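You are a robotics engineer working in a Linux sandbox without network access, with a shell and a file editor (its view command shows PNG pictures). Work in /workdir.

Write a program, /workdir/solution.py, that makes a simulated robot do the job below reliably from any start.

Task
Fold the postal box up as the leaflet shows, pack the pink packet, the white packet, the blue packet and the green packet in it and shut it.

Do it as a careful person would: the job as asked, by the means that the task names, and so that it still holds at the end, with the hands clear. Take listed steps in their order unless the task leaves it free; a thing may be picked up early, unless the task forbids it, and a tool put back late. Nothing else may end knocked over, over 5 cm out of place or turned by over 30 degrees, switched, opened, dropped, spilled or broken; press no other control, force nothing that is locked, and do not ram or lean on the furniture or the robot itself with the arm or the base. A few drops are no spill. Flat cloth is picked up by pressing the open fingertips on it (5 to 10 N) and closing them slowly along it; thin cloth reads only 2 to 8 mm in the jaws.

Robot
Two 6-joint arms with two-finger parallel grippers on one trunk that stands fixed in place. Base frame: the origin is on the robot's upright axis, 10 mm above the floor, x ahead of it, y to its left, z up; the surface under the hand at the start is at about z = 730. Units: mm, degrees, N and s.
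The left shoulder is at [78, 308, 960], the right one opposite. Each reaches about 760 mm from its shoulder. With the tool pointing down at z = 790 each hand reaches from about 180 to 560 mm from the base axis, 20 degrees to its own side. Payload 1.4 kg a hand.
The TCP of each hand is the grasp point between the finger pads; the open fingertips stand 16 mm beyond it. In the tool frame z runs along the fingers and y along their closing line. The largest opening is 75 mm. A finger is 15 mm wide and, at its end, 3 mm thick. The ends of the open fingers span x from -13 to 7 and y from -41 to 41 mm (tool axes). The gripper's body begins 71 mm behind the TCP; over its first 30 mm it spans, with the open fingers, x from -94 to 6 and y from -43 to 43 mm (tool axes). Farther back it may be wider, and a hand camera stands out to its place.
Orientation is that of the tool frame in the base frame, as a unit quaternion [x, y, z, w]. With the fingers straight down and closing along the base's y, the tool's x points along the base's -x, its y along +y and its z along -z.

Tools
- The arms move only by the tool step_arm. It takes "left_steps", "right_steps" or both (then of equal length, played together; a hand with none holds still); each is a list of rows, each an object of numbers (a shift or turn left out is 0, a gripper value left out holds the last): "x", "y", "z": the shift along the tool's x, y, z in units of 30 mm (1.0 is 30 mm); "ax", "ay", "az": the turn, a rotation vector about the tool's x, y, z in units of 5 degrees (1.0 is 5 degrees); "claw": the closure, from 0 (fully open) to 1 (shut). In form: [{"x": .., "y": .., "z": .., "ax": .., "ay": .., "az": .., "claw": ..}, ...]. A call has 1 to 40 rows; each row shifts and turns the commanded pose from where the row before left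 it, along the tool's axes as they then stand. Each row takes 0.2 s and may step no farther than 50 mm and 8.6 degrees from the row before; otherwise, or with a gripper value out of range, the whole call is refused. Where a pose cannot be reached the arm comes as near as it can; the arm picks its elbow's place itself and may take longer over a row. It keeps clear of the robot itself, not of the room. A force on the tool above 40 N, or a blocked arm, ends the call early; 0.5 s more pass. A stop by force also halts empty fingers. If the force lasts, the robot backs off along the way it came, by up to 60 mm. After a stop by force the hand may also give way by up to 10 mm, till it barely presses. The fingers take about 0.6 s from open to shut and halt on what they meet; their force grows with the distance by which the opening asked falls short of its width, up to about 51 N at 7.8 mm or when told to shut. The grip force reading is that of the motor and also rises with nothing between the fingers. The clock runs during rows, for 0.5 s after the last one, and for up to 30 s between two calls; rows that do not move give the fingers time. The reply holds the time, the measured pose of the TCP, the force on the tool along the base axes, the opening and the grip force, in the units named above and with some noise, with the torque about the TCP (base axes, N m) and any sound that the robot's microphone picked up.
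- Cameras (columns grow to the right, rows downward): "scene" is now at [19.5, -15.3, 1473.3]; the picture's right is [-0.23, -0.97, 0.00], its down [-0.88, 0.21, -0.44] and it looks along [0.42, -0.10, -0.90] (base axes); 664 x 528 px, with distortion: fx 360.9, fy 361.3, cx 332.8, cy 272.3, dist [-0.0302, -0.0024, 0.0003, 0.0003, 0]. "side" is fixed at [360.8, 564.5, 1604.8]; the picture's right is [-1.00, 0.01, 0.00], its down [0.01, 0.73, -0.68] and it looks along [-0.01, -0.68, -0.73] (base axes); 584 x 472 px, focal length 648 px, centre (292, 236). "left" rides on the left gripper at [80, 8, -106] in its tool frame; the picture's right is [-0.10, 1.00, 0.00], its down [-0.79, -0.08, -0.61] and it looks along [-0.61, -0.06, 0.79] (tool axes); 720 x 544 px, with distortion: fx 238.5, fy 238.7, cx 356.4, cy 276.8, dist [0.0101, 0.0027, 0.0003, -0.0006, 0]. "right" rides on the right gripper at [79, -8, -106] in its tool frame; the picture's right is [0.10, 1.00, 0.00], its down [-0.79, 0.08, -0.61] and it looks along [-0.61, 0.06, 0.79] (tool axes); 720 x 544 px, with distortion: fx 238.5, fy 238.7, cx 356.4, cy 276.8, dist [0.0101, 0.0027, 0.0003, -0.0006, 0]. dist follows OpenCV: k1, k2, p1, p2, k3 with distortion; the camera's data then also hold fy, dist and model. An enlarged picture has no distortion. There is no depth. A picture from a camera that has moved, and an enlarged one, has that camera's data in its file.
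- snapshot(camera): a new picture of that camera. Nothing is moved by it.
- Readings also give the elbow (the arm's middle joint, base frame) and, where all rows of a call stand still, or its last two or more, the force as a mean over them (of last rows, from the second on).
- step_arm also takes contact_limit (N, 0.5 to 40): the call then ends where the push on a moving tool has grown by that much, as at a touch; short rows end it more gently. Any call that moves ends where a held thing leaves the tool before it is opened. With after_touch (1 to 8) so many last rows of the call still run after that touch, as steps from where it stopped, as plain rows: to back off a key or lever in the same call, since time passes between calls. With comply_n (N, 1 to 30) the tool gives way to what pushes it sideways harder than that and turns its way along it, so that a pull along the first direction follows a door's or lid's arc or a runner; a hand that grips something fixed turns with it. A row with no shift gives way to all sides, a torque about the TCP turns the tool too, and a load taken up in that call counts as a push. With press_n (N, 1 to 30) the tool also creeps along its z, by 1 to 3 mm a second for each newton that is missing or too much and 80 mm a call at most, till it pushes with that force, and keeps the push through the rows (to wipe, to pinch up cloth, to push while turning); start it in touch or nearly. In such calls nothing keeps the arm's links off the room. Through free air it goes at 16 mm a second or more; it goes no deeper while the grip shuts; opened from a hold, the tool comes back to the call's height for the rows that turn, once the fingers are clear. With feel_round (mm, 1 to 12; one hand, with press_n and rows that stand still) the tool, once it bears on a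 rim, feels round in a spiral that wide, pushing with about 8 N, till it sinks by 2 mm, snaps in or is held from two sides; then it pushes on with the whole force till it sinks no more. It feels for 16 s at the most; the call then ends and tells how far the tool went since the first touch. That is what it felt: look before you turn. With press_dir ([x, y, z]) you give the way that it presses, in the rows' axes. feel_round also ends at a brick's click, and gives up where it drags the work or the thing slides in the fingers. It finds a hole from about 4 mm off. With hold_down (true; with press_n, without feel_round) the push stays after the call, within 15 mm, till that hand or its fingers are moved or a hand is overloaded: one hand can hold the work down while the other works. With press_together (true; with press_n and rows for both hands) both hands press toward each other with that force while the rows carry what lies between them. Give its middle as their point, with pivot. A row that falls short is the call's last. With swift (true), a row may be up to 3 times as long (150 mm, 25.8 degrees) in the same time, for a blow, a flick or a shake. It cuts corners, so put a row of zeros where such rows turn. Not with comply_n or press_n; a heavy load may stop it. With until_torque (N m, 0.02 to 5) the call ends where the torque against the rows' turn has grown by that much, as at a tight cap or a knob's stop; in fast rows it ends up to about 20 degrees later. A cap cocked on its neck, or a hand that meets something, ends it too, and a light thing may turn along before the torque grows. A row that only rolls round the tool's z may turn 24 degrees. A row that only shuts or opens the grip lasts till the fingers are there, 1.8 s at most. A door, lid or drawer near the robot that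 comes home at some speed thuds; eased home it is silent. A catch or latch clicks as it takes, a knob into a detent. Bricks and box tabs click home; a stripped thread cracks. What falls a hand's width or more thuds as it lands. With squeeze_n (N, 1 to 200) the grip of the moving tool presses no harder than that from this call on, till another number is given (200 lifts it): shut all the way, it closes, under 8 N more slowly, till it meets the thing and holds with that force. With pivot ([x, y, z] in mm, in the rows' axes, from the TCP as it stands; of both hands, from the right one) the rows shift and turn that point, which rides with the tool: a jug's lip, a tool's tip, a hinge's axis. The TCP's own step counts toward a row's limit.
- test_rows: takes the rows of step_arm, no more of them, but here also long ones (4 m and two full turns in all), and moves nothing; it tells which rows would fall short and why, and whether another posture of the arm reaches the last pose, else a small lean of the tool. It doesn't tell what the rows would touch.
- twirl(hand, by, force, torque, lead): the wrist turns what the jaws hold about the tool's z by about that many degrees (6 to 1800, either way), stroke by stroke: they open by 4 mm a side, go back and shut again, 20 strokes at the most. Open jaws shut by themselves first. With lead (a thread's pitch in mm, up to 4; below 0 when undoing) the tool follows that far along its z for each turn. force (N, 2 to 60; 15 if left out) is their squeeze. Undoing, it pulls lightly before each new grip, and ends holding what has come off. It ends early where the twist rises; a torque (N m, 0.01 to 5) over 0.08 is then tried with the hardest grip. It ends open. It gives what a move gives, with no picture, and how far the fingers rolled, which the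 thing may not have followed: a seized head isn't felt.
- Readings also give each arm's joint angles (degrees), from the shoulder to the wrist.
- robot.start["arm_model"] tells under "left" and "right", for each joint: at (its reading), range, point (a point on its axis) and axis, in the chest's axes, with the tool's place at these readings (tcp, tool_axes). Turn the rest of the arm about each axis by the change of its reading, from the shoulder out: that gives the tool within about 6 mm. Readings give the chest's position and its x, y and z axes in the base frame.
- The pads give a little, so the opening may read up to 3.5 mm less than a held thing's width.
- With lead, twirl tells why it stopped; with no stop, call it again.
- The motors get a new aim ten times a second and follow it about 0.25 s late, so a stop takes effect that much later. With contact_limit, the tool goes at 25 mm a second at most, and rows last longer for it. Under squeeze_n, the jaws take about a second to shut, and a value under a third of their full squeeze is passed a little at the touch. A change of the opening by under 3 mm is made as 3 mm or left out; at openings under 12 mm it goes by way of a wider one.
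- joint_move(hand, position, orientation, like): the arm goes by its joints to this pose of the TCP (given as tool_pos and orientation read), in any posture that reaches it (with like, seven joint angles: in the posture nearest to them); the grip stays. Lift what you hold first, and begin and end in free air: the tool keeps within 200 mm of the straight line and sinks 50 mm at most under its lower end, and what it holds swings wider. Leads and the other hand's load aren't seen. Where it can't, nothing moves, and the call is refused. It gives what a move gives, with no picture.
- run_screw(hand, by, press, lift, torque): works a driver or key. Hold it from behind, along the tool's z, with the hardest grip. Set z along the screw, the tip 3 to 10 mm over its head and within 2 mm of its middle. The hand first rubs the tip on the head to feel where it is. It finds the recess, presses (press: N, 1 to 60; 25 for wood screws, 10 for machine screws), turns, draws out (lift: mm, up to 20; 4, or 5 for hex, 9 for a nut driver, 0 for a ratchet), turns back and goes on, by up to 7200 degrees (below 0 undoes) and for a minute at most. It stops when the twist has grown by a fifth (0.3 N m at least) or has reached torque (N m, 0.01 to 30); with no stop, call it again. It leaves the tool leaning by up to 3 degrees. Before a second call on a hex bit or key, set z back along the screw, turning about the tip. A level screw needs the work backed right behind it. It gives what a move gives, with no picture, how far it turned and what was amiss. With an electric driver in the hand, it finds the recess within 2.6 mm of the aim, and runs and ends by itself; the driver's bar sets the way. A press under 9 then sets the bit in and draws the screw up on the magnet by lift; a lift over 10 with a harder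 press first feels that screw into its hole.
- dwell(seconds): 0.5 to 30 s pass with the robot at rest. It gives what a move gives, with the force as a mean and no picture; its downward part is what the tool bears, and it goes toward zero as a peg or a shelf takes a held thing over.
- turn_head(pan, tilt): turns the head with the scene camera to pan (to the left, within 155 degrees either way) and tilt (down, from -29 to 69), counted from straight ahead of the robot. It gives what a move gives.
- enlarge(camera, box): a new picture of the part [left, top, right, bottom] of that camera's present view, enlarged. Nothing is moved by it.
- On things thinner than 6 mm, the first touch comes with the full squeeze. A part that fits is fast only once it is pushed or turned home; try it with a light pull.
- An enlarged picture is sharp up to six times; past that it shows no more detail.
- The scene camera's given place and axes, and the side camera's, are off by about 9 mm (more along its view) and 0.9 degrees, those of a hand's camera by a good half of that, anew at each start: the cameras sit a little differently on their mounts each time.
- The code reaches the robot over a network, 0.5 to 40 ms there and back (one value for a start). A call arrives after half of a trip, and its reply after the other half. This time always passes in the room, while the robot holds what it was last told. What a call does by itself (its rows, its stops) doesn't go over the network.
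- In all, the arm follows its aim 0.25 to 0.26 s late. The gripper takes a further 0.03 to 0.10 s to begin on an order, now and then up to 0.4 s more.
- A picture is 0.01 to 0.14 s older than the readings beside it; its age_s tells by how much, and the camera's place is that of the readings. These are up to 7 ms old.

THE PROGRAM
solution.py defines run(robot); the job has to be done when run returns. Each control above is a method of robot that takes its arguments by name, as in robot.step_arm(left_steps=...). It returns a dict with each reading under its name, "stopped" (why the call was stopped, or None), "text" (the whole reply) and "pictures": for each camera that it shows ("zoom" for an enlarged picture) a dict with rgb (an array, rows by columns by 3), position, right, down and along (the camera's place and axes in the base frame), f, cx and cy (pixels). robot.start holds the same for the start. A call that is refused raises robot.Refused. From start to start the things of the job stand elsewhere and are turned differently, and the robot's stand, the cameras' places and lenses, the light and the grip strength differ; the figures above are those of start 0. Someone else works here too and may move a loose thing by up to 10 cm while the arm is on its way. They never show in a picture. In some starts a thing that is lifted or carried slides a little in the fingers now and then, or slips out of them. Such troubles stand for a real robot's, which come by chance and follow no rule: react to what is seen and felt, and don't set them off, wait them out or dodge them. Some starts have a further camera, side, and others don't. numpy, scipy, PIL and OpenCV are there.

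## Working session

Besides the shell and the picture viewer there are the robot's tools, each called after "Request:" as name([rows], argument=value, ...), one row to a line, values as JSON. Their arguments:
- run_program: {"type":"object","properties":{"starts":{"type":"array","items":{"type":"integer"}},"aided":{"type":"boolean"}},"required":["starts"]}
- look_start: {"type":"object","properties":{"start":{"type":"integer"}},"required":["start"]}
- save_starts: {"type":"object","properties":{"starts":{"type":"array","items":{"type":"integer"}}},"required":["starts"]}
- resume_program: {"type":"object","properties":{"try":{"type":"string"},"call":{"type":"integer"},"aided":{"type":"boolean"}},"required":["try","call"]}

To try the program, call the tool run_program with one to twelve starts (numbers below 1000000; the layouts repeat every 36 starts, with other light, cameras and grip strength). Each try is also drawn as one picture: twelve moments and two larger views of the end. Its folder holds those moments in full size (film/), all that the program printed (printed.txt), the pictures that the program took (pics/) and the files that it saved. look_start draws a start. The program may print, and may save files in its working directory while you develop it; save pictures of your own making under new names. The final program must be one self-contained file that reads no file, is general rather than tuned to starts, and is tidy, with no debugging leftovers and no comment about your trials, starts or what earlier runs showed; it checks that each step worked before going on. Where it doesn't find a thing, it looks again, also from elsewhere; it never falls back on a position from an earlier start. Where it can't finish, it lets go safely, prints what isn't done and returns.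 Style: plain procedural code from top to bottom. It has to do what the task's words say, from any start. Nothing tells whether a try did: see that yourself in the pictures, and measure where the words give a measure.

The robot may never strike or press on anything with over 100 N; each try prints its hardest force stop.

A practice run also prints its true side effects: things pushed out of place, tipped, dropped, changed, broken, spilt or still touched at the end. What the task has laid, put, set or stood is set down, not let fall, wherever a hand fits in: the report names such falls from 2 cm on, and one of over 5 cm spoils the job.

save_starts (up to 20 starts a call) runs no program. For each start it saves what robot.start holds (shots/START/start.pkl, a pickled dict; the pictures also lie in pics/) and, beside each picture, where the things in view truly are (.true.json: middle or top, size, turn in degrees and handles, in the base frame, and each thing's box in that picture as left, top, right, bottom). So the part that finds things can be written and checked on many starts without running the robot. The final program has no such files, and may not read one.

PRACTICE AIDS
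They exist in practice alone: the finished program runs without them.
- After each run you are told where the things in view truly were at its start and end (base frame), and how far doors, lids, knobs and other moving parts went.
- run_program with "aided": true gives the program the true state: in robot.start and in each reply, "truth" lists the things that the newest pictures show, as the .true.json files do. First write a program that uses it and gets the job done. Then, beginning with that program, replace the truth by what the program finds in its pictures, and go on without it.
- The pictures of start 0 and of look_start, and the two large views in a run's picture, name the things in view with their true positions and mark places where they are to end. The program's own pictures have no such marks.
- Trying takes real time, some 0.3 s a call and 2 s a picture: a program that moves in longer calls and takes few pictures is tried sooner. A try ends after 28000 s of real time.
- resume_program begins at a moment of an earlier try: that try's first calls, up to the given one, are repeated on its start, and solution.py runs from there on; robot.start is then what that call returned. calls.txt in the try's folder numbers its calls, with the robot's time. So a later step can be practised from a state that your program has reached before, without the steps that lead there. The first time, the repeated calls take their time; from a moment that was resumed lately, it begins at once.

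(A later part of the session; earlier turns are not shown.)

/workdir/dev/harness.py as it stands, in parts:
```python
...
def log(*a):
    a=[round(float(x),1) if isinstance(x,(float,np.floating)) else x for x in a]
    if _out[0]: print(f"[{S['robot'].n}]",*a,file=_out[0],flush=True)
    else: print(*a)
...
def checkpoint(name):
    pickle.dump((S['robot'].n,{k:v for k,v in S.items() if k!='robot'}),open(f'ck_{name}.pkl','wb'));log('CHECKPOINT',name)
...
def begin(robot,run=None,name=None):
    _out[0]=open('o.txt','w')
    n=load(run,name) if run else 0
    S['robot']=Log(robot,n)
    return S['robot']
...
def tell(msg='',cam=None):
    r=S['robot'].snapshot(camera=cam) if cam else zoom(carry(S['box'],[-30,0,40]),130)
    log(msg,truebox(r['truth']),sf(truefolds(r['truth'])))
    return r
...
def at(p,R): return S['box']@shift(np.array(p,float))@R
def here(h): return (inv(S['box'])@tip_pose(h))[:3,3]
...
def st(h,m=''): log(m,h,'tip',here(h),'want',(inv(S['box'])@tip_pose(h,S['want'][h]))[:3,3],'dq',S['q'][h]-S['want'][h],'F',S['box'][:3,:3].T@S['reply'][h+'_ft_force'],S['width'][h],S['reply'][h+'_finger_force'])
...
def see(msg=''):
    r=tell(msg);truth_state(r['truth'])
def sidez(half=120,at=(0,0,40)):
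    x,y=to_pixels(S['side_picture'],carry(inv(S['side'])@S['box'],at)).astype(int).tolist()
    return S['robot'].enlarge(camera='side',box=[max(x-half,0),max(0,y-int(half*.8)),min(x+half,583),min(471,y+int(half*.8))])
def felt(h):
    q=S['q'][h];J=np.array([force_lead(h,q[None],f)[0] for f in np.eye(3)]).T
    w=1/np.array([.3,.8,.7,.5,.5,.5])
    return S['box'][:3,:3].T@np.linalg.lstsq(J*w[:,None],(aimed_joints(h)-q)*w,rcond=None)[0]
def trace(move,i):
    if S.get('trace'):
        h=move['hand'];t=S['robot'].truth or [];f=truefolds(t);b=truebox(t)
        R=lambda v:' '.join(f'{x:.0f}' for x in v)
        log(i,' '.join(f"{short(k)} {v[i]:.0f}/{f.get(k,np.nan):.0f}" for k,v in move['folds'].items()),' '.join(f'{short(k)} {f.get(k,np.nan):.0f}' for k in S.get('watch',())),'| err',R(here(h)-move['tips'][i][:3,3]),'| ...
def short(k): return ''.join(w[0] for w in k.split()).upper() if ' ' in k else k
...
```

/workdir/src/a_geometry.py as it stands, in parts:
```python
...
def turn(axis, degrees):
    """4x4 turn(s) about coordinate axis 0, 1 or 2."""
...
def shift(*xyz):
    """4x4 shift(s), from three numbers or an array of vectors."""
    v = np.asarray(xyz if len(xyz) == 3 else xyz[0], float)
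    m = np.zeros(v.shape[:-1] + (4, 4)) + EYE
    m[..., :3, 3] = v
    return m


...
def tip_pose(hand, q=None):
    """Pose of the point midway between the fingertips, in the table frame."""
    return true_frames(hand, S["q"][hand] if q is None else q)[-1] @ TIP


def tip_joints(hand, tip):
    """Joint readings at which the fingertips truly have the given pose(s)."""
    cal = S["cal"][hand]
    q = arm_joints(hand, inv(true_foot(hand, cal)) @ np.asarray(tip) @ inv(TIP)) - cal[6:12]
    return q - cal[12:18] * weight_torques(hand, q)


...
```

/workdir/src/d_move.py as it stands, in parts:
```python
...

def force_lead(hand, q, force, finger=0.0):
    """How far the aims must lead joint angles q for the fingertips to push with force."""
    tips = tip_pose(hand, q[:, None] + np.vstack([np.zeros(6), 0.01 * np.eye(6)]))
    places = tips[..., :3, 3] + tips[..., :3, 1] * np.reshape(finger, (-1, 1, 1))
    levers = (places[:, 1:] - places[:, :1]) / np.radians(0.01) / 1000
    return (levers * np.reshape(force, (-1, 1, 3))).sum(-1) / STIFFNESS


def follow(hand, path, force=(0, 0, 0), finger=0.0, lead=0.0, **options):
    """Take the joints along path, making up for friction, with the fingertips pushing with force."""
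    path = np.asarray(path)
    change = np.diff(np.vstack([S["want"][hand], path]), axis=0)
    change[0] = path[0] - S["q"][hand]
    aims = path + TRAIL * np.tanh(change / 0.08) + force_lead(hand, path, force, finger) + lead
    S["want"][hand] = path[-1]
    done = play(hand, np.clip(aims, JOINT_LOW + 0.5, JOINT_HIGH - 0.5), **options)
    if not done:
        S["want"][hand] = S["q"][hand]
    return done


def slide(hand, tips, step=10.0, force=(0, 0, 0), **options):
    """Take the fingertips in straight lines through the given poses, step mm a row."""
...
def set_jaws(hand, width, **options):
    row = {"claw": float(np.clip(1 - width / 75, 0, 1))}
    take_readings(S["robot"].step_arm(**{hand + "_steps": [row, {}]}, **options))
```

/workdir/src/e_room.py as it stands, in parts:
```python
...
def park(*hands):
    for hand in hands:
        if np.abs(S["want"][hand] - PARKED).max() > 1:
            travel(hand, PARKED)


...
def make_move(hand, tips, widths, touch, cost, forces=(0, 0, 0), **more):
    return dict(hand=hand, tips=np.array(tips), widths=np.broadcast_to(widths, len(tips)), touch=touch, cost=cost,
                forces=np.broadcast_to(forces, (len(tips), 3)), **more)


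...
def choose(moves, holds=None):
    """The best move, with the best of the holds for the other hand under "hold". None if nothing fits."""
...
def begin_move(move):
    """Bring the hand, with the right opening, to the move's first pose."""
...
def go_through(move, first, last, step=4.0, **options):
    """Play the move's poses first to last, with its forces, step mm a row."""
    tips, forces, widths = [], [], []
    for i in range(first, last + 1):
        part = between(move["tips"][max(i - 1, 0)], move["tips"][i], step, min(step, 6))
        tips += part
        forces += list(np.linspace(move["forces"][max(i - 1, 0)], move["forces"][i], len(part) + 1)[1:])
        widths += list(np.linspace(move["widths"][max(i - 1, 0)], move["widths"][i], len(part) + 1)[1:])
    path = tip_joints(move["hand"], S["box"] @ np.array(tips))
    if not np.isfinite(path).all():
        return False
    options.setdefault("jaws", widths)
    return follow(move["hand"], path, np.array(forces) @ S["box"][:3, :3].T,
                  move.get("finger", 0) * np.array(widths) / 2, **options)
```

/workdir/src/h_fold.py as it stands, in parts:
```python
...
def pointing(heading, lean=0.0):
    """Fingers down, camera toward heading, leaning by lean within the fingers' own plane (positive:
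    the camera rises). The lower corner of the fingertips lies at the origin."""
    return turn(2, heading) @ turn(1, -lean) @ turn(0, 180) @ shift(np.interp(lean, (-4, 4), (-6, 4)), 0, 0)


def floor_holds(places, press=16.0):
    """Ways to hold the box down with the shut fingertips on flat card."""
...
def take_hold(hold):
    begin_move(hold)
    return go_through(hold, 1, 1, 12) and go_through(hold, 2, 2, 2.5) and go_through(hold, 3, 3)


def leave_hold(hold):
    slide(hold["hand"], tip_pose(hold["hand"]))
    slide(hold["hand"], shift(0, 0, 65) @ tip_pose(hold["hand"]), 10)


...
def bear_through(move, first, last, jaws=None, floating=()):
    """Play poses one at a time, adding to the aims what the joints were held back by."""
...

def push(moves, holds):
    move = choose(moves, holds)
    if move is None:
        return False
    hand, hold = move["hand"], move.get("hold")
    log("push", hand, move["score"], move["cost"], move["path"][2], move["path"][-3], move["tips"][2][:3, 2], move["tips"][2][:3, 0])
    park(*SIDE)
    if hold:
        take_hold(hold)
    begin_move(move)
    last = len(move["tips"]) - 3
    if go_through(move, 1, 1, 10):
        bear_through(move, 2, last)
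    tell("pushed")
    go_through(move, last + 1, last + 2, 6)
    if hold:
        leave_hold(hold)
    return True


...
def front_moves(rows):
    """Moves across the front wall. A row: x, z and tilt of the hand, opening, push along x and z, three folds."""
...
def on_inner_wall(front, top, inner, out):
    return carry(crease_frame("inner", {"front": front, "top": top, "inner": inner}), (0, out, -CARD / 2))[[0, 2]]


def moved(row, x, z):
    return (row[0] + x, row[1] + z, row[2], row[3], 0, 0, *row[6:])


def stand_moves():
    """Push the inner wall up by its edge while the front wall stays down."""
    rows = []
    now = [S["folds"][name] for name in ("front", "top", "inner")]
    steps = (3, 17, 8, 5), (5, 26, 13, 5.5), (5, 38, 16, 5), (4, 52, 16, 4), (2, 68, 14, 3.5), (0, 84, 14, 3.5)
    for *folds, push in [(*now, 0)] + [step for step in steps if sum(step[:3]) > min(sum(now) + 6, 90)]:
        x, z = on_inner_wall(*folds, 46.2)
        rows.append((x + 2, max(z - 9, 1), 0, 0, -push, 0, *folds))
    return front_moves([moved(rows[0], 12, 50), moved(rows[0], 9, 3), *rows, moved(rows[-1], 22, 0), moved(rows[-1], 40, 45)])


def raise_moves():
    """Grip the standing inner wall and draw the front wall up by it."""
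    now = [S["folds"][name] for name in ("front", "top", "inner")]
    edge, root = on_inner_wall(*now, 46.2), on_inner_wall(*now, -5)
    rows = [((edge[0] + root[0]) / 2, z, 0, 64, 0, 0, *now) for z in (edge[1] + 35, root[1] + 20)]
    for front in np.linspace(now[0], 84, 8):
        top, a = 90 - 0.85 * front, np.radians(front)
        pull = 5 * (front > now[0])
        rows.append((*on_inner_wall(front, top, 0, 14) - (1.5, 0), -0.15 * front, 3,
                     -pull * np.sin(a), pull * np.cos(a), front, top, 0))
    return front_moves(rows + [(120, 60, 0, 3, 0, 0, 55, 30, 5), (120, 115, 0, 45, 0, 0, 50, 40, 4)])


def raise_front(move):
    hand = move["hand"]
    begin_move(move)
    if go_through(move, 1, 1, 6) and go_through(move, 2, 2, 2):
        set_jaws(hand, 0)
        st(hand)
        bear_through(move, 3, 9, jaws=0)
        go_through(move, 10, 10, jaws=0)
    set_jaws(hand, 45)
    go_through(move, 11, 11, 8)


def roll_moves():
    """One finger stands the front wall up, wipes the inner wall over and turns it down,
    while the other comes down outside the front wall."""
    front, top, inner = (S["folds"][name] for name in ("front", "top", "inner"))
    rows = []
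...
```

```bash
cd /workdir && python3 - <<'E'
p='src/h_fold.py';s=open(p).read()
a=s.index('def stand_moves')
s=s[:a]+'''def stand_moves():
    """Push the inner wall up by its edge and right over, while the front wall stays down."""
    rows = []
    now = [S["folds"][name] for name in ("front", "top", "inner")]
    steps = (3, 17, 8, 5), (5, 26, 13, 5.5), (5, 38, 16, 5), (4, 52, 16, 4), (2, 68, 14, 3.5)
    for *folds, push in [(*now, 0)] + [step for step in steps if sum(step[:3]) > min(sum(now) + 6, 80)]:
        x, z = on_inner_wall(*folds, 46.2)
        rows.append((x + 2, max(z - 9, 1), 0, 0, -push, 0, *folds))
    for *folds, fx, fz in ((0, 86, 14, -4, -2), (0, 104, 14, -3.5, -3), (0, 118, 17, -3, -5), (0, 120, 33, -2, -6),
                           (0, 120, 50, -1, -6), (0, 120, 68, 0, -6)):
        x, z = on_inner_wall(*folds, 37)
        rows.append((x + 2, z, 0, 0, fx, fz, *folds))
    back = [(*on_inner_wall(*folds, 37) + (4, 3), 0, 0, 0, 0, *folds)
            for folds in ((0, 100, 55), (0, 80, 45), (0, 62, 32), (0, 45, 25))]
    return front_moves([moved(rows[0], 12, 50), moved(rows[0], 9, 3), *rows, *back, moved(back[-1], 10, 45)])


def raise_moves():
    """Grip the standing inner wall and draw the front wall up by it."""
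    now = [S["folds"][name] for name in ("front", "top", "inner")]
    edge, root = on_inner_wall(*now, 46.2), on_inner_wall(*now, -5)
    rows = [((edge[0] + root[0]) / 2, z, 0, 40, 0, 0, *now) for z in (edge[1] + 35, root[1] + 20)]
    for front in np.linspace(now[0], 70, 6):
        top, inner, a = 60 - 0.35 * front, 30 - 0.35 * front, np.radians(front)
        pull = 6 * (front > now[0])
        rows.append((*on_inner_wall(front, top, inner, 14) - (1.5, 0), -0.3 * front, 3,
                     -pull * np.sin(a), pull * np.cos(a), front, top, inner))
    return front_moves(rows + [(125, 56, -5, 3, 0, 0, 45, 40, 10), (122, 115, 0, 45, 0, 0, 38, 50, 20)])


def raise_front(move):
    hand = move["hand"]
    begin_move(move)
    if go_through(move, 1, 1, 6) and go_through(move, 2, 2, 2):
        set_jaws(hand, 0)
        st(hand)
        bear_through(move, 3, 7, jaws=0)
        go_through(move, 8, 8, jaws=0)
    set_jaws(hand, 45)
    go_through(move, 9, 9, 8)


def span_row(outer, tilt, width, *rest):
    """A row of front_moves from the place of the outer fingertip."""
    a = np.radians(tilt)
    return (outer[0] - width / 2 * np.cos(a), outer[1] + width / 2 * np.sin(a), tilt, width, *rest)


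def roll_moves():
    """The outer finger stands the front wall up and stays there; the other rolls the inner wall down."""
    now = [S["folds"][name] for name in ("front", "top", "inner")]
    rows = [span_row((93.1 + 48 * np.cos(np.radians(front)), 48 * np.sin(np.radians(front)) - 13), 5, 75, -push, 0,
                     front, *now[1:]) for front, push in zip(np.linspace(now[0], 74, 4), (0, 1.5, 3, 4))]
    rolled = []
    for *folds, out, height, fx, fz in ((76, now[1] - 12, now[2], 37, 33, -6, 1), (77, 64, 32, 37, 33, -5, 0),
                                        (78, 72, 40, 37, 33, -4, -2), (80, 78, 52, 37, 33, -2, -4),
                                        (83, 82, 66, 36, 30, -1, -4), (87, 86, 78, 34, 24, 0, -3),
                                        (90, 90, 90, 30, 19.5, 0, 0)):
        outer = (93.1 + height / np.tan(np.radians(folds[0])), height)
        x, z = on_inner_wall(*folds, out) - outer
        rolled.append(span_row(outer, np.degrees(np.arctan2(z, -x)), np.hypot(x, z), fx, fz, *folds))
    rows += [span_row((102, 33), share * rolled[0][2], 75, -6, 1, 75, *now[1:]) for share in (0.5, 1)]
    rows = [moved(rows[0], 10, 80), moved(rows[0], 10, 0)] + rows + rolled
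    return front_moves(rows + [(88, 20, 0, 32, 0, 0, 90, 90, 90), (88, 110, 0, 32, 0, 0, 90, 90, 90)])


def roll_front(move):
    hand, last = move["hand"], len(move["tips"]) - 3
    begin_move(move)
    if go_through(move, 1, 1, 10) and bear_through(move, 2, last - 1):
        go_through(move, last, last, squeeze_n=20)
        st(hand);tell()
        set_jaws(hand, 0)
        st(hand);tell()
    set_jaws(hand, max(S["width"][hand], 32), squeeze_n=200)
    go_through(move, last + 2, last + 2, 8)
'''
s=s.replace("def push(moves, holds):","def push(moves, holds, leaving=2):").replace('''    last = len(move["tips"]) - 3
    if go_through(move, 1, 1, 10):
        bear_through(move, 2, last)
    tell("pushed")
    go_through(move, last + 1, last + 2, 6)''','''    last = len(move["tips"]) - 1 - leaving
    if go_through(move, 1, 1, 10):
        bear_through(move, 2, last)
    tell("pushed")
    go_through(move, last + 1, last + leaving, 6)''')
open(p,'w').write(s)
E
cat > solution.py <<'E'
exec(open('/workdir/dev/harness.py').read())
def run(robot):
    robot=begin(robot,26,'lift');see()
    S['trace']=1
    holds=floor_holds([(x,y) for x in (-55,-25) for y in (-40,0,40)],20)
    S['watch']=('left side','right side','left front ear','right front ear')
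    push(stand_moves(),holds,5);S['folds'].update(top=60,inner=30);see()
    move=choose(raise_moves(),holds)
    take_hold(move['hold']);raise_front(move);leave_hold(move['hold']);S['folds'].update(front=38,top=50,inner=20);see();park(*SIDE)
    checkpoint('raised')
    if S['folds']['front']<25: return
    move=choose(roll_moves(),holds);log(move['score'])
    take_hold(move['hold']);roll_front(move);see();leave_hold(move['hold'])
    park('left','right');sidez(80,(100,0,30))
    checkpoint('front')
E
python3 dev/dry.py 200 | cut -c1-150
```

```text
0. -0.  0. -0.] F [0. 0. 0.] 9.8 0
[479]  None 
[480]  left tip [88.2 -5.8 20.7] want [88.2 -5.8 20.7] dq [ 0. -0.  0. -0.  0. -0.] F [0. 0. 0.] 2.3 0
[481]  None 
[484]  None 
[489] CHECKPOINT front
 dry time 5.9
```

Request:
resume_program(try="026_start25", call=399, aided=true)

```text
start 25: the program ran to its end; ended at 795 s after 88 calls; force stops 0; side effects: none; picture: runs/037_start25/film.png
truly, at the start (base frame, mm): postal box middle [399.0, -1.0, 736.0], turned 151.0 degrees; packet middle [579.0, 335.0, 748.0], turned -2.0 degrees; postal box inside top [398.0, -2.0, 738.0], turned 151.0 degrees; packet middle [517.0, 255.0, 744.0], turned 3.0 degrees; packet middle [587.0, 162.0, 745.0], turned -153.0 degrees; packet middle [694.0, 255.0, 749.0], turned -61.0 degrees; postal box back wall middle [344.0, -103.0, 736.0], turned to -0.0 degrees (shut 90.0, open 0.0); postal box right back ear middle [229.0, -40.0, 736.0], turned to 0.0 degrees (shut 90.0, open 0.0); postal box lid middle [291.0, -200.0, 736.0], turned to 0.0 degrees (shut 90.0, open 0.0); postal box right side middle [284.0, 61.0, 736.0], turned to 0.0 degrees (shut 90.0, open 0.0); postal box right lid wing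 middle [183.0, -145.0, 736.0], turned to 0.0 degrees (shut 90.0, open 0.0); postal box left back ear middle [459.0, -164.0, 736.0], turned to 0.0 degrees (shut 90.0, open 0.0); postal box left side middle [514.0, -63.0, 736.0], turned to 0.0 degrees (shut 90.0, open 0.0); postal box right front ear middle [340.0, 165.0, 736.0], turned to -0.0 degrees (shut 90.0, open 0.0); postal box left lid wing middle [395.0, -260.0, 736.0], turned to 0.0 degrees (shut 90.0, open 0.0); postal box front wall middle [454.0, 101.0, 736.0], turned to -0.0 degrees (shut 90.0, open 0.0)
truly, at the end (base frame, mm): postal box middle [390.0, 4.0, 736.0], turned 151.0 degrees; packet middle [579.0, 335.0, 748.0], turned -2.0 degrees; postal box inside top [389.0, 2.0, 738.0], turned 151.0 degrees; packet middle [517.0, 255.0, 744.0], turned 3.0 degrees; packet middle [587.0, 162.0, 745.0], turned -153.0 degrees; packet middle [694.0, 255.0, 749.0], turned -61.0 degrees; plywood divider middle [93.0, -647.0, 793.0], turned -127.0 degrees; plywood divider middle [71.0, -677.0, 793.0], turned -127.0 degrees; postal box lid flap middle [229.0, -287.0, 736.0], turned to 0.0 degrees (shut 90.0, open 0.0); plywood divider middle [48.0, -708.0, 793.0], turned -127.0 degrees; plywood divider middle [25.0, -738.0, 793.0], turned -127.0 degrees; divider holder middle [48.0, -708.0, 747.0], turned -127.0 degrees; postal box left lid wing middle [384.0, -255.0, 736.0], turned to 0.1 degrees (shut 90.0, open 0.0); plywood divider middle [3.0, -769.0, 793.0], turned -127.0 degrees; postal box lid middle [280.0, -194.0, 736.0], turned to -0.0 degrees (shut 90.0, open 0.0)
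truly, parts that move: postal box back wall turns from 90 (shut) to 0 (open) degrees: -0 at the start, -0 to 2.4 on the way, 0 at the end; postal box right back ear turns from 90 (shut) to 0 (open) degrees: 0 at the start, -3.5 to 0 on the way, -3.4 at the end; postal box lid turns from 90 (shut) to 0 (open) degrees: 0 at the start, 0 to 0 on the way, -0 at the end; postal box right side turns from 90 (shut) to 0 (open) degrees: 0 at the start, 0 to 91.7 on the way, 79.2 at the end; postal box right lid wing turns from 90 (shut) to 0 (open) degrees: 0 at the start, 0 to 0 on the way, 0 at the end; postal box left back ear turns from 90 (shut) to 0 (open) degrees: 0 at the start, 0 to 84.1 on the way, 84 at the end; postal box left side turns from 90 (shut) to 0 (open) degrees: 0 at the start, 0 to 91.4 on the way, 81.1 at the end; postal box right front ear turns from 90 (shut) to 0 (open) degrees: -0 at the start, -0 to 114.4 on the way, 81.2 at the end
```

```bash
cd /workdir && dev/o
```

```text
/workdir/runs/037_start25
[400]  ([385.0, 0.0, 736.0], 61.0, 0) 
[400] push left 47.0 0.0 [ 17.8  63.1  61.4  58.   88.9 -11.9] [23.4 57.  62.2 63.3 88.8 -6.3] [ 0. -0. -1.] [0. 1. 0.]
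[408] 2 front -0/-0 top 9/9 inner 2/2 LS 81 RS 79 LFE 82 RFE 81 | err 2 1 0 | F -0 -1 0 | box 0 0 0 0
[410] 3 front 3/4 top 17/16 inner 8/7 LS 81 RS 79 LFE 82 RFE 81 | err -1 2 0 | F -5 -0 1 | box 0 0 0 0
[411] 4 front 5/8 top 26/22 inner 13/12 LS 81 RS 79 LFE 82 RFE 81 | err 0 1 1 | F -5 -1 2 | box 0 0 0 0
[412] 5 front 5/11 top 38/26 inner 16/15 LS 81 RS 79 LFE 82 RFE 81 | err 3 0 0 | F -6 -1 -1 | box 0 0 0 0
[413] 6 front 4/10 top 52/37 inner 16/16 LS 81 RS 79 LFE 82 RFE 81 | err 5 1 2 | F -6 -1 -1 | box 0 0 0 0
[414] 7 front 2/4 top 68/67 inner 14/17 LS 81 RS 79 LFE 82 RFE 81 | err -3 1 2 | F -5 -1 -2 | box 0 0 0 0
[415] 8 front 0/4 top 86/92 inner 14/15 LS 81 RS 79 LFE 82 RFE 81 | err -10 1 -1 | F -4 -1 -7 | box 0 0 0 0
[416] 9 front 0/1 top 104/104 inner 14/14 LS 81 RS 79 LFE 82 RFE 81 | err -1 0 -2 | F -3 -1 -5 | box 0 0 0 0
[417] 10 front 0/-0 top 118/126 inner 17/14 LS 81 RS 79 LFE 82 RFE 82 | err -1 1 -6 | F -2 -0 -6 | box 0 0 0 0
[419] 11 front 0/-0 top 120/144 inner 33/14 LS 81 RS 79 LFE 92 RFE 92 | err -0 1 -6 | F -1 -0 -7 | box 0 0 0 0
[420] 12 front 0/-0 top 120/150 inner 50/13 LS 81 RS 79 LFE 96 RFE 96 | err 2 1 0 | F -0 -1 -7 | box 0 0 0 0
[421] 13 front 0/-0 top 120/157 inner 68/13 LS 81 RS 79 LFE 105 RFE 105 | err 2 1 7 | F -0 -1 -10 | box 0 0 0 0
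[422] 13 front 0/-0 top 120/157 inner 68/15 LS 81 RS 79 LFE 106 RFE 106 | err 1 0 6 | F -0 -1 -9 | box 0 0 0 0
[423] pushed ([385.0, 0.0, 736.0], 61.0, 0) top 157 inner 15 RS 79 RFE 106 RBE -4 LS 81 LFE 106 LBE 84
[427]  ([385.0, 0.0, 736.0], 61.0, 0) top 85 inner 5 RS 78 RFE 81 RBE -4 LS 79 LFE 83 LBE 84
[436]  left tip [145.   -5.3  24.1] want [143.   -5.8  22.8] dq [-0.1  0.  -0.4  0.7  0.1 -0.9] F [-1.2  3.7  1.7] 2.1 54.1
[437] 3 front 14/13 top 55/78 inner 25/3 LS 79 RS 78 LFE 82 RFE 81 | err -0 0 1 | F -2 0 7 | box 3 -2 0 0
[439] 4 front 28/18 top 50/76 inner 20/2 LS 79 RS 78 LFE 82 RFE 81 | err 2 -0 3 | F -3 -0 7 | box 3 -2 0 2
[440] 5 front 42/31 top 45/70 inner 15/1 LS 79 RS 78 LFE 82 RFE 81 | err 3 -0 1 | F -5 -1 4 | box 3 -2 0 2
[441] 6 front 56/55 top 40/53 inner 10/-1 LS 79 RS 78 LFE 82 RFE 81 | err -2 2 -0 | F -6 -1 2 | box 3 -1 0 0
[443] 7 front 70/76 top 36/36 inner 6/-2 LS 78 RS 76 LFE 86 RFE 86 | err -7 2 1 | F -4 -1 -3 | box 3 -1 0 0
[444] 7 front 70/76 top 36/37 inner 6/-2 LS 78 RS 76 LFE 86 RFE 85 | err -6 2 1 | F -2 -3 -7 | box 3 -1 0 0
[450]  ([388.0, 2.0, 736.0], 61.0, 0) front 37 top 65 inner 2 RS 76 RFE 81 RBE -4 LS 78 LFE 83 LBE 84
[452] CHECKPOINT raised
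[452] 20.2
[460] 2 front 37/37 top 65/65 inner 2/2 LS 78 RS 76 LFE 83 RFE 81 | err 1 1 1 | F -0 -1 -0 | box 2 0 0 0
[461] 3 front 49/44 top 65/65 inner 2/2 LS 78 RS 76 LFE 83 RFE 81 | err 2 0 -2 | F -2 -0 2 | box 2 0 0 0
[463] 4 front 62/62 top 65/65 inner 2/2 LS 78 RS 76 LFE 83 RFE 81 | err -1 1 2 | F -3 -0 -0 | box 2 0 0 0
[464] 5 front 74/76 top 65/66 inner 2/2 LS 78 RS 76 LFE 86 RFE 88 | err -3 1 1 | F -4 -0 1 | box 2 0 0 0
[466] 6 front 75/78 top 65/66 inner 2/2 LS 78 RS 76 LFE 89 RFE 92 | err -1 1 1 | F -5 -1 2 | box 2 0 0 0
[467] 7 front 75/79 top 65/66 inner 2/2 LS 78 RS 76 LFE 91 RFE 93 | err -1 1 1 | F -4 -1 2 | box 2 0 0 0
[468] 8 front 76/81 top 53/64 inner 2/2 LS 78 RS 76 LFE 93 RFE 95 | err -2 1 -2 | F -4 -2 3 | box 2 0 0 0
[469] 9 front 77/92 top 64/66 inner 32/4 LS 82 RS 80 LFE 110 RFE 113 | err -7 -2 3 | F -4 -1 -3 | box 2 0 0 0
[470] 10 front 78/92 top 72/71 inner 40/8 LS 84 RS 83 LFE 112 RFE 114 | err -3 -2 9 | F -3 -2 -8 | box 2 0 0 0
[472] 11 front 80/91 top 78/87 inner 52/10 LS 91 RS 92 LFE 111 RFE 114 | err -4 -2 11 | F 1 -3 -14 | box 2 0 0 0
[473] 12 front 83/91 top 82/86 inner 66/12 LS 91 RS 92 LFE 110 RFE 113 | err -5 -3 21 | F 4 -4 -16 | box 2 0 0 0
[474] 13 front 87/90 top 86/87 inner 78/13 LS 91 RS 92 LFE 108 RFE 111 | err -11 -3 25 | F 9 -7 -26 | box 2 0 0 0
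[475] 13 front 87/90 top 86/86 inner 78/14 LS 91 RS 92 LFE 108 RFE 111 | err -10 -1 21 | F 10 -9 -33 | box 2 0 0 0
[476]  left tip [78.4 -9.9 50.1] want [88.2 -5.8 20.7] dq [ 0.5 -3.4 -1.2  3.2 -1.7  0.4] F [-2.   0.1 11.5] 10.1 0.0
[477]  ([390.0, 4.0, 736.0], 61.0, 0) front 84 top 96 inner 7 RS 92 RFE 103 RBE -3 LS 91 LFE 98 LBE 84
[478]  left tip [ 83. -10.  50.] want [88.2 -5.8 20.7] dq [ 0.2 -3.4 -1.2  3.2 -1.  -0.1] F [-1.7 -0.4  9. ] 0.0 6.0
[479]  ([390.0, 4.0, 736.0], 61.0, 0) front 84 top 95 inner 8 RS 92 RFE 100 RBE -3 LS 91 LFE 95 LBE 84
[482]  ([390.0, 4.0, 736.0], 61.0, 0) front 51 top 83 inner 5 RS 79 RFE 81 RBE -3 LS 81 LFE 83 LBE 84
[487] CHECKPOINT front
```

```bash
cd /workdir && python3 - <<'E'
p='src/h_fold.py';s=open(p).read()
a=s.index('def roll_moves')
s=s[:a]+'''def roll_moves():
    """The outer finger stands the front wall up and stays there; the other rolls the inner wall down."""
    now = [S["folds"][name] for name in ("front", "top", "inner")]
    rows = [span_row((93.1 + 48 * np.cos(np.radians(front)), 28), 0, 75, -push, 0, front, *now[1:])
            for front, push in zip(np.linspace(now[0], 82, 4), (0, 2, 3.5, 4.5))]
    rows += [span_row((96, 30), tilt, width, -7, 0, 84, *now[1:]) for tilt, width in ((20, 75), (40, 75), (44, 48))]
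    for *folds, out, height, fx, fz in ((86, 32, 68, 28, 30, -5, -1), (88, 32, 88, 28, 30, -3, -4),
                                        (89, 35, 105, 28, 30, -2, -4)):
        outer = (93.1 + height * np.cos(np.radians(folds[0])), height)
        x, z = on_inner_wall(*folds, out) - outer
        rows.append(span_row(outer, np.degrees(np.arctan2(z, -x)), np.hypot(x, z), fx, fz, *folds))
    for tilt, width, fx, fz, top in S['plan']:
        rows.append(span_row((93.1, 26), tilt, width, fx, fz, 90, top, 180 - tilt - top))
    rows = [moved(rows[0], 10, 55), moved(rows[0], 10, 0)] + rows
    return front_moves(rows + [(88, 20, 0, 32, 0, 0, 90, 90, 90), (88, 110, 0, 32, 0, 0, 90, 90, 90)])
'''
open(p,'w').write(s)
p='dev/harness.py';s=open(p).read()
s=s.replace("'| F',R(felt(h)),","'| F',R(felt(h)),'w',R([S['width'][h],S['reply'][h+'_finger_force']]),")
open(p,'w').write(s)
E
cat > solution.py <<'E'
exec(open('/workdir/dev/harness.py').read())
def run(robot):
    robot=begin(robot,33,'front');see()
    S['trace']=1
    S['plan']=((35,24,-4,-5,40),(35,21,-4,-12,50),(32,18,-4,-20,60),(25,15,-3,-22,70),(18,12,-2,-22,80),(12,6,-1,-22,90),(5,3,0,-22,90),(0,0,0,-20,90))
    holds=floor_holds([(x,y) for x in (-55,-25) for y in (-40,0,40)],20)
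    S['watch']=('left side','right side','left front ear','right front ear')
    move=choose(roll_moves(),holds);log(move['score'])
    take_hold(move['hold'])
    hand, last = move["hand"], len(move["tips"]) - 3
    begin_move(move);go_through(move, 1, 1, 10)
    bear_through(move, 2, 11)
    S['move']=move;checkpoint('hooked')
    bear_through(move,12,last,floating=range(12,30))
    slide(hand,tip_pose(hand));tell()
    set_jaws(hand,32);go_through(move, last + 2, last + 2, 8)
    see();leave_hold(move['hold'])
    park('left','right');sidez(80,(100,0,30))
    checkpoint('front')
E
python3 dev/dry.py 200 | cut -c1-150
```

```text
 F 0 -0 -18 w 2 0 | box  None
[513] 19 front 90/nan top 90/nan inner 90/nan LS nan RS nan LFE nan RFE nan | err 0 0 -0 | F -0 -0 -20 w 2 0 | box  None
[515]  None 
[518]  None 
[523] CHECKPOINT front
 dry time 4.7
```

Request:
resume_program(try="033_start25", call=479, aided=true)

```text
start 25: the program ran to its end; ended at 856 s after 47 calls; force stops 0; side effects: none; picture: runs/038_start25/film.png
truly, at the start (base frame, mm): postal box middle [399.0, -1.0, 736.0], turned 151.0 degrees; packet middle [579.0, 335.0, 748.0], turned -2.0 degrees; postal box inside top [398.0, -2.0, 738.0], turned 151.0 degrees; packet middle [517.0, 255.0, 744.0], turned 3.0 degrees; packet middle [587.0, 162.0, 745.0], turned -153.0 degrees; packet middle [694.0, 255.0, 749.0], turned -61.0 degrees; postal box back wall middle [344.0, -103.0, 736.0], turned to -0.0 degrees (shut 90.0, open 0.0); postal box right back ear middle [229.0, -40.0, 736.0], turned to 0.0 degrees (shut 90.0, open 0.0); postal box lid middle [291.0, -200.0, 736.0], turned to 0.0 degrees (shut 90.0, open 0.0); postal box right side middle [284.0, 61.0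, 736.0], turned to 0.0 degrees (shut 90.0, open 0.0); postal box right lid wing middle [183.0, -145.0, 736.0], turned to 0.0 degrees (shut 90.0, open 0.0); postal box left back ear middle [459.0, -164.0, 736.0], turned to 0.0 degrees (shut 90.0, open 0.0); postal box left side middle [514.0, -63.0, 736.0], turned to 0.0 degrees (shut 90.0, open 0.0); postal box right front ear middle [340.0, 165.0, 736.0], turned to -0.0 degrees (shut 90.0, open 0.0); postal box left lid wing middle [395.0, -260.0, 736.0], turned to 0.0 degrees (shut 90.0, open 0.0); postal box front wall middle [454.0, 101.0, 736.0], turned to -0.0 degrees (shut 90.0, open 0.0)
truly, at the end (base frame, mm): postal box middle [386.0, -5.0, 736.0], turned 152.0 degrees; packet middle [579.0, 335.0, 748.0], turned -2.0 degrees; postal box inside top [386.0, -6.0, 738.0], turned 152.0 degrees; packet middle [517.0, 255.0, 744.0], turned 3.0 degrees; packet middle [587.0, 162.0, 745.0], turned -153.0 degrees; packet middle [694.0, 255.0, 749.0], turned -61.0 degrees; plywood divider middle [93.0, -647.0, 793.0], turned -127.0 degrees; plywood divider middle [71.0, -677.0, 793.0], turned -127.0 degrees; postal box lid flap middle [231.0, -299.0, 736.0], turned to 0.0 degrees (shut 90.0, open 0.0); plywood divider middle [48.0, -708.0, 793.0], turned -127.0 degrees; postal box left lid wing middle [386.0, -264.0, 736.0], turned to 0.1 degrees (shut 90.0, open 0.0); divider holder middle [48.0, -708.0, 747.0], turned -127.0 degrees; plywood divider middle [25.0, -738.0, 793.0], turned -127.0 degrees; postal box lid middle [281.0, -205.0, 736.0], turned to -0.0 degrees (shut 90.0, open 0.0); plywood divider middle [3.0, -769.0, 793.0], turned -127.0 degrees
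truly, parts that move: postal box back wall turns from 90 (shut) to 0 (open) degrees: -0 at the start, -1 to 0.1 on the way, 0 at the end; postal box right back ear turns from 90 (shut) to 0 (open) degrees: 0 at the start, -3.4 to 0 on the way, -3.4 at the end; postal box lid turns from 90 (shut) to 0 (open) degrees: 0 at the start, 0 to 0 on the way, -0 at the end; postal box right side turns from 90 (shut) to 0 (open) degrees: 0 at the start, 0 to 88.4 on the way, 79.2 at the end; postal box right lid wing turns from 90 (shut) to 0 (open) degrees: 0 at the start, 0 to 0 on the way, 0 at the end; postal box left back ear turns from 90 (shut) to 0 (open) degrees: 0 at the start, 0 to 84 on the way, 83.9 at the end; postal box left side turns from 90 (shut) to 0 (open) degrees: 0 at the start, 0 to 88.4 on the way, 81.1 at the end; postal box right front ear turns from 90 (shut) to 0 (open) degrees: -0 at the start, -0 to 97.8 on the way, 81.2 at the end
```

```bash
cd /workdir && dev/o
```

```text
/workdir/runs/038_start25
[480]  ([385.0, 0.0, 736.0], 61.0, 0) 
[480] 39.0
[489] 2 front 51/52 top 32/32 inner 63/63 LS 81 RS 79 LFE 83 RFE 81 | err 3 1 0 | F -1 -0 -0 w 75 0 | box 5 -2 0 0
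[490] 3 front 61/70 top 32/32 inner 63/63 LS 80 RS 78 LFE 85 RFE 84 | err -4 -0 3 | F -2 -1 -2 w 75 0 | box 5 -2 0 0
[492] 4 front 72/80 top 32/30 inner 63/61 LS 80 RS 78 LFE 87 RFE 89 | err -4 -0 3 | F -3 -1 -4 w 75 0 | box 5 -2 0 0
[493] 5 front 82/87 top 32/28 inner 63/60 LS 80 RS 78 LFE 90 RFE 98 | err -2 -0 -2 | F -4 -0 -5 w 75 2 | box 5 -2 0 0
[495] 6 front 84/87 top 32/28 inner 63/60 LS 80 RS 78 LFE 89 RFE 95 | err 1 0 -4 | F -6 -1 4 w 75 2 | box 5 -2 0 0
[496] 7 front 84/87 top 32/28 inner 63/60 LS 80 RS 78 LFE 89 RFE 95 | err 1 0 -4 | F -5 -1 3 w 75 2 | box 5 -2 0 0
[497] 8 front 84/91 top 32/27 inner 63/60 LS 80 RS 79 LFE 94 RFE 96 | err -0 -0 -2 | F -5 -1 3 w 48 2 | box 5 -2 0 0
[498] 9 front 86/92 top 32/27 inner 68/64 LS 80 RS 80 LFE 97 RFE 97 | err 1 -0 2 | F -5 -0 -2 w 40 1 | box 5 -2 -1 0
[499] STOPPED stopped in row 1 (left hand): the held thing left the tool; the commanded pose is now the measured one
[501] 10 front 88/87 top 32/30 inner 88/80 LS 81 RS 81 LFE 89 RFE 89 | err 7 -1 5 | F -5 0 -10 w 33 1 | box 1 -2 -1 0
[502] 11 front 89/88 top 35/28 inner 105/88 LS 82 RS 82 LFE 89 RFE 89 | err 3 -1 12 | F -3 0 -12 w 25 3 | box 1 -2 -1 0
[503] STOPPED stopped in row 1 (left hand): the held thing left the tool; the commanded pose is now the measured one
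[504] 11 front 89/91 top 35/33 inner 105/88 LS 83 RS 83 LFE 93 RFE 93 | err -2 0 9 | F -3 -0 -13 w 25 2 | box 0 -1 0 0
[504] CHECKPOINT hooked
[506] STOPPED stopped in row 4 (left hand): the held thing left the tool; the commanded pose is now the measured one
[507] 12 front 90/88 top 40/41 inner 105/96 LS 85 RS 85 LFE 89 RFE 89 | err -6 -1 1 | F -2 0 -4 w 24 4 | box -7 -3 0 0
[508] 13 front 90/88 top 50/43 inner 95/102 LS 86 RS 86 LFE 89 RFE 89 | err -5 -0 -0 | F -1 -0 -10 w 21 8 | box -7 -3 0 0
[509] 14 front 90/88 top 60/50 inner 88/100 LS 86 RS 86 LFE 89 RFE 89 | err -5 -0 -0 | F -1 -0 -19 w 20 20 | box -7 -3 0 0
[510] 15 front 90/89 top 70/53 inner 85/103 LS 87 RS 87 LFE 89 RFE 89 | err -4 -0 1 | F 1 0 -20 w 17 21 | box -7 -3 0 0
[511] 16 front 90/89 top 80/57 inner 82/106 LS 87 RS 87 LFE 90 RFE 90 | err -3 -1 3 | F 2 -0 -20 w 15 20 | box -7 -3 0 0
[513] 17 front 90/89 top 90/62 inner 78/109 LS 88 RS 88 LFE 90 RFE 90 | err -5 -1 4 | F 3 -0 -20 w 12 54 | box -7 -3 0 0
[514] 18 front 90/90 top 90/69 inner 85/110 LS 88 RS 88 LFE 90 RFE 90 | err -6 -1 3 | F 4 -0 -20 w 10 53 | box -7 -3 1 1
[515] 19 front 90/90 top 90/72 inner 90/108 LS 88 RS 88 LFE 90 RFE 90 | err -7 -1 3 | F 5 1 -20 w 9 53 | box -6 -3 1 1
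[516] 19 front 90/90 top 90/72 inner 90/108 LS 88 RS 88 LFE 90 RFE 90 | err -5 -1 4 | F 7 -0 -19 w 9 52 | box -5 -4 1 1
[518]  ([386.0, -6.0, 737.0], 62.0, 1) front 90 top 72 inner 108 back -1 RS 88 RFE 90 RBE -3 LS 88 LFE 90 LBE 84
[521]  ([386.0, -5.0, 736.0], 62.0, 0) front 52 top 35 inner 63 RS 79 RFE 81 RBE -3 LS 81 LFE 83 LBE 84
[526] CHECKPOINT front
```

```bash
cd /workdir && cat > solution.py <<'E'
exec(open('/workdir/dev/harness.py').read())
def run(robot):
    robot=begin(robot,38,'hooked')
    move=S['move'];hand, last = move["hand"], len(move["tips"]) - 3
    bear_through(move,12,last,floating=range(12,30))
    slide(hand,tip_pose(hand));see()
    S['folds'].update(front=90,top=72,inner=108)
    set_jaws(hand,16);slide(hand,shift(0,0,-16)@tip_pose(hand),4)
    set_jaws(hand,0,squeeze_n=12);st(hand);see()
    leave_hold(move['hold'])
    checkpoint('pinched')
    ms=[]
    for y,heading,lean,side in product((-30,-45,-60,-75,-90),range(0,360,30),(-30,-15,0,15),(-30,-15,0,15,30)):
        tip=shift(86,y,54)@turn(2,heading)@turn(0,side)@pointing(0,lean)
        ms.append(make_move('right',[shift(0,0,30)@tip,shift(0,0,5)@tip,tip,tip],0,FRONT,np.hypot(side,lean+12),[(0,0,0)]*3+[(0,0,-30)]))
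    m=choose(ms,[make_move(hand,[inv(S['box'])@tip_pose(hand)]*2,10,FRONT,0)])
    log(m['score'],m['tips'][2],m['path'][2])
    h=OTHER[hand]
    begin_move(m);bear_through(m,1,1);go_through(m,2,2,2);st(h)
    for f in (10,15,20,25,30,35,40):
        ok=follow(h,[S['want'][h]],(0,0,-f));st(h,f);tell()
        if not ok: break
    go_through(m,0,0);tell()
    set_jaws(hand,32,squeeze_n=200);tell()
    go_through(move, last + 2, last + 2, 8)
    see();park('left','right');sidez(80,(100,0,30))
    checkpoint('front')
E
python3 dev/dry.py 3500 | cut -c1-150 | head -20
```

```text
[517]  None 
[520]  left tip [93.1 -0.8  9.9] want [93.1 -0.8  9.9] dq [ 0.  0.  0.  0.  0. -0.] F [0. 0. 0.] 2.3 0
[521]  None 
[523] CHECKPOINT pinched
 dry time 0.9Traceback (most recent call last):
  File "/workdir/dev/dry.py", line 28, in <module>
    try: run(Fake())
         ~~~^^^^^^^^
  File "<string>", line 17, in run
TypeError: 'NoneType' object is not subscriptable
```

```bash
cd /workdir && python3 dev/mont.py 12 zoom -14: 5 400
```

```text
/workdir/runs/012_start25 2
```

View /workdir/dev/a.png

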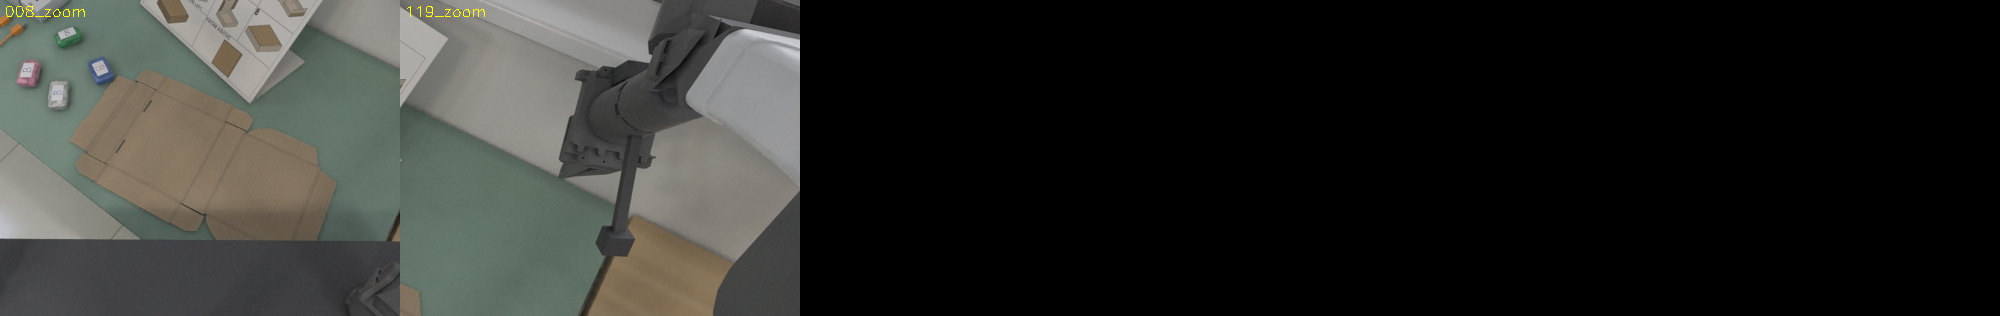

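```bash
cd /workdir && for r in 13 14 15; do ls runs/0${r}_*/pics | grep -c zoom; done; python3 dev/mont.py 13 zoom 1::2 4 450
```

```text
8
16
8
/workdir/runs/013_start25 2
```

View /workdir/dev/a.png

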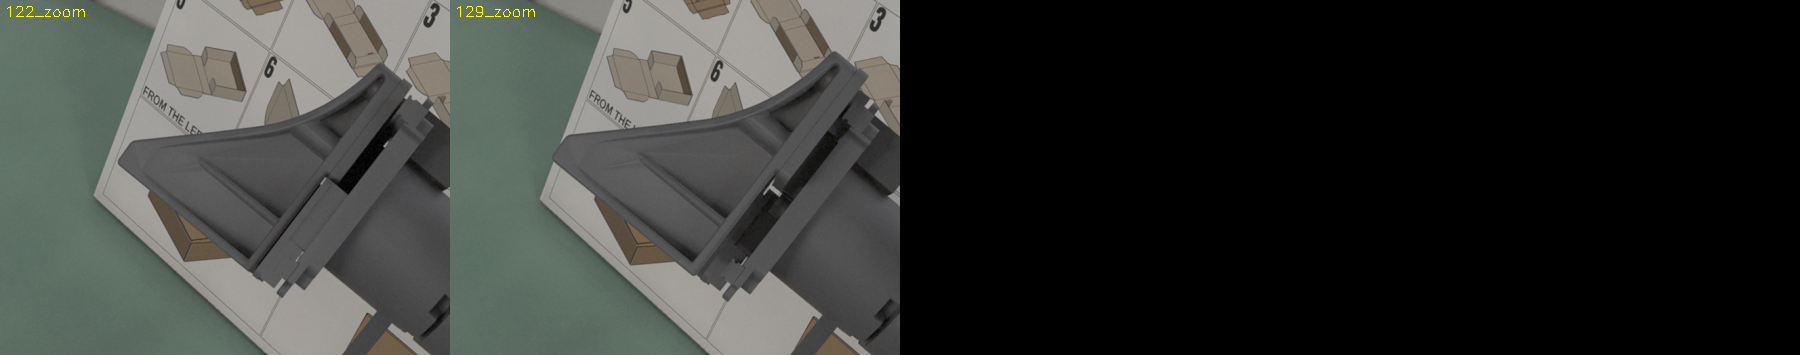

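```bash
cd /workdir && python3 - <<'E'
p='src/d_move.py';s=open(p).read()
s=s.replace("def force_lead(hand, q, force, finger=0.0):","def force_lead(hand, q, force, spot=(0, 0, 0)):")
s=s.replace("for the fingertips to push with force.","for the hand to push with force at that spot of it.")
s=s.replace("tips[..., :3, 3] + tips[..., :3, 1] * np.reshape(finger, (-1, 1, 1))","tips[..., :3, 3] + (tips[..., :3, :3] * np.reshape(spot, (-1, 1, 1, 3))).sum(-1)")
s=s.replace("force=(0, 0, 0), finger=0.0, lead=0.0","force=(0, 0, 0), spot=(0, 0, 0), lead=0.0").replace("force_lead(hand, path, force, finger)","force_lead(hand, path, force, spot)")
open(p,'w').write(s)
p='src/e_room.py';s=open(p).read()
s=s.replace('move.get("finger", 0) * np.array(widths) / 2','np.outer(widths, (0, move.get("finger", 0) / 2, 0))')
open(p,'w').write(s)
E
cat > solution.py <<'E'
exec(open('/workdir/dev/harness.py').read())
def run(robot):
    robot=begin(robot,38,'hooked')
    move=S['move'];hand, last = move["hand"], len(move["tips"]) - 3
    bear_through(move,12,last,floating=range(12,30))
    slide(hand,tip_pose(hand));see()
    S['folds'].update(front=90,top=72,inner=108)
    set_jaws(hand,16);slide(hand,at((88,45,12),pointing(90,5)),4)
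    set_jaws(hand,0,squeeze_n=15);st(hand);see()
    leave_hold(move['hold']);park('right')
    slide(hand,at((88,95,12),pointing(90,5)),4);see()
    checkpoint('pinched')
    y=here(hand)[1]-4
    for lean,f in ((15,0),(20,0),(23,0),(24,5),(24,10),(25,15),(25,20),(26,25),(26,30),(26,35),(26,40)):
        q=tip_joints(hand,at((88,y,12),pointing(90,lean)))
        ok=follow(hand,np.linspace(S['want'][hand],q,4)[1:],(0,0,-f),(-92,0,-85));log(q);st(hand,f);tell()
        if not ok: break
    sidez(100,(100,0,30))
    slide(hand,at((88,y,12),pointing(90,15)),4);tell()
    set_jaws(hand,32,squeeze_n=200);tell()
    slide(hand,at((88,y,112),pointing(90,0)),8)
    see();park('left','right');sidez(80,(100,0,30))
    checkpoint('front')
E
python3 dev/dry.py 1500 | cut -c1-150 | head -12
```

```text
0.] F [0. 0. 0.] 2.3 0
[530]  None 
[531] [30.5 62.9 68.  74.8 87.8  0.3]
[531] 0 left tip [88.  98.8 13.6] want [88.  98.8 13.6] dq [-0. -0.  0. -0.  0. -0.] F [0. 0. 0.] 2.3 0
[532]  None 
[533] [30.4 64.1 66.2 76.4 87.8  0.3]
[533] 5 left tip [88.  98.7 13.6] want [88.  98.7 13.6] dq [ 0. -0.  0. -0.  0.  0.] F [0. 0. 0.] 2.3 0
[534]  None 
[535] [30.4 64.1 66.2 76.4 87.8  0.3]
[535] 10 left tip [88.  98.7 13.6] want [88.  98.7 13.6] dq [ 0. -0.  0. -0.  0.  0.] F [0. 0. 0.] 2.3 0
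[536]  None 
[537] [30.4 65.3 64.3 78.1 87.8  0.3]
```

Request:
resume_program(try="038_start25", call=504, aided=true)

```text
start 25: the program ran to its end; ended at 883 s after 55 calls; force stops 1, the hardest at 42 N; side effects: none; picture: runs/039_start25/film.png
truly, at the start (base frame, mm): postal box middle [399.0, -1.0, 736.0], turned 151.0 degrees; packet middle [579.0, 335.0, 748.0], turned -2.0 degrees; postal box inside top [398.0, -2.0, 738.0], turned 151.0 degrees; packet middle [517.0, 255.0, 744.0], turned 3.0 degrees; packet middle [587.0, 162.0, 745.0], turned -153.0 degrees; packet middle [694.0, 255.0, 749.0], turned -61.0 degrees; postal box back wall middle [344.0, -103.0, 736.0], turned to -0.0 degrees (shut 90.0, open 0.0); postal box right back ear middle [229.0, -40.0, 736.0], turned to 0.0 degrees (shut 90.0, open 0.0); postal box lid middle [291.0, -200.0, 736.0], turned to 0.0 degrees (shut 90.0, open 0.0); postal box right side middle [284.0, 61.0, 736.0], turned to 0.0 degrees (shut 90.0, open 0.0); postal box right lid wing middle [183.0, -145.0, 736.0], turned to 0.0 degrees (shut 90.0, open 0.0); postal box left back ear middle [459.0, -164.0, 736.0], turned to 0.0 degrees (shut 90.0, open 0.0); postal box left side middle [514.0, -63.0, 736.0], turned to 0.0 degrees (shut 90.0, open 0.0); postal box right front ear middle [340.0, 165.0, 736.0], turned to -0.0 degrees (shut 90.0, open 0.0); postal box left lid wing middle [395.0, -260.0, 736.0], turned to 0.0 degrees (shut 90.0, open 0.0); postal box front wall middle [454.0, 101.0, 736.0], turned to -0.0 degrees (shut 90.0, open 0.0)
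truly, at the end (base frame, mm): postal box middle [316.0, 28.0, 736.0], turned 158.0 degrees; packet middle [579.0, 335.0, 748.0], turned -2.0 degrees; postal box inside top [315.0, 27.0, 738.0], turned 158.0 degrees; packet middle [517.0, 255.0, 744.0], turned 3.0 degrees; packet middle [587.0, 162.0, 745.0], turned -153.0 degrees; packet middle [694.0, 255.0, 749.0], turned -61.0 degrees; plywood divider middle [93.0, -647.0, 793.0], turned -127.0 degrees; plywood divider middle [71.0, -677.0, 793.0], turned -127.0 degrees; postal box lid flap middle [192.0, -280.0, 736.0], turned to 0.0 degrees (shut 90.0, open 0.0); plywood divider middle [48.0, -708.0, 793.0], turned -127.0 degrees; postal box left lid wing middle [342.0, -230.0, 736.0], turned to 0.6 degrees (shut 90.0, open 0.0); divider holder middle [48.0, -708.0, 747.0], turned -127.0 degrees; plywood divider middle [25.0, -738.0, 793.0], turned -127.0 degrees; plywood divider middle [3.0, -769.0, 793.0], turned -127.0 degrees; postal box lid middle [231.0, -182.0, 736.0], turned to 0.0 degrees (shut 90.0, open 0.0)
truly, parts that move: postal box back wall turns from 90 (shut) to 0 (open) degrees: -0 at the start, -1.9 to 1 on the way, -0 at the end; postal box right back ear turns from 90 (shut) to 0 (open) degrees: 0 at the start, -3.4 to 0 on the way, -3.4 at the end; postal box lid turns from 90 (shut) to 0 (open) degrees: 0 at the start, 0 to 0 on the way, 0 at the end; postal box right side turns from 90 (shut) to 0 (open) degrees: 0 at the start, 0 to 88.9 on the way, 88.9 at the end; postal box right lid wing turns from 90 (shut) to 0 (open) degrees: 0 at the start, 0 to 0 on the way, 0 at the end; postal box left back ear turns from 90 (shut) to 0 (open) degrees: 0 at the start, 0 to 84 on the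 way, 83.8 at the end; postal box left side turns from 90 (shut) to 0 (open) degrees: 0 at the start, 0 to 88.9 on the way, 88.9 at the end; postal box right front ear turns from 90 (shut) to 0 (open) degrees: -0 at the start, -0 to 97.8 on the way, 89.6 at the end
```

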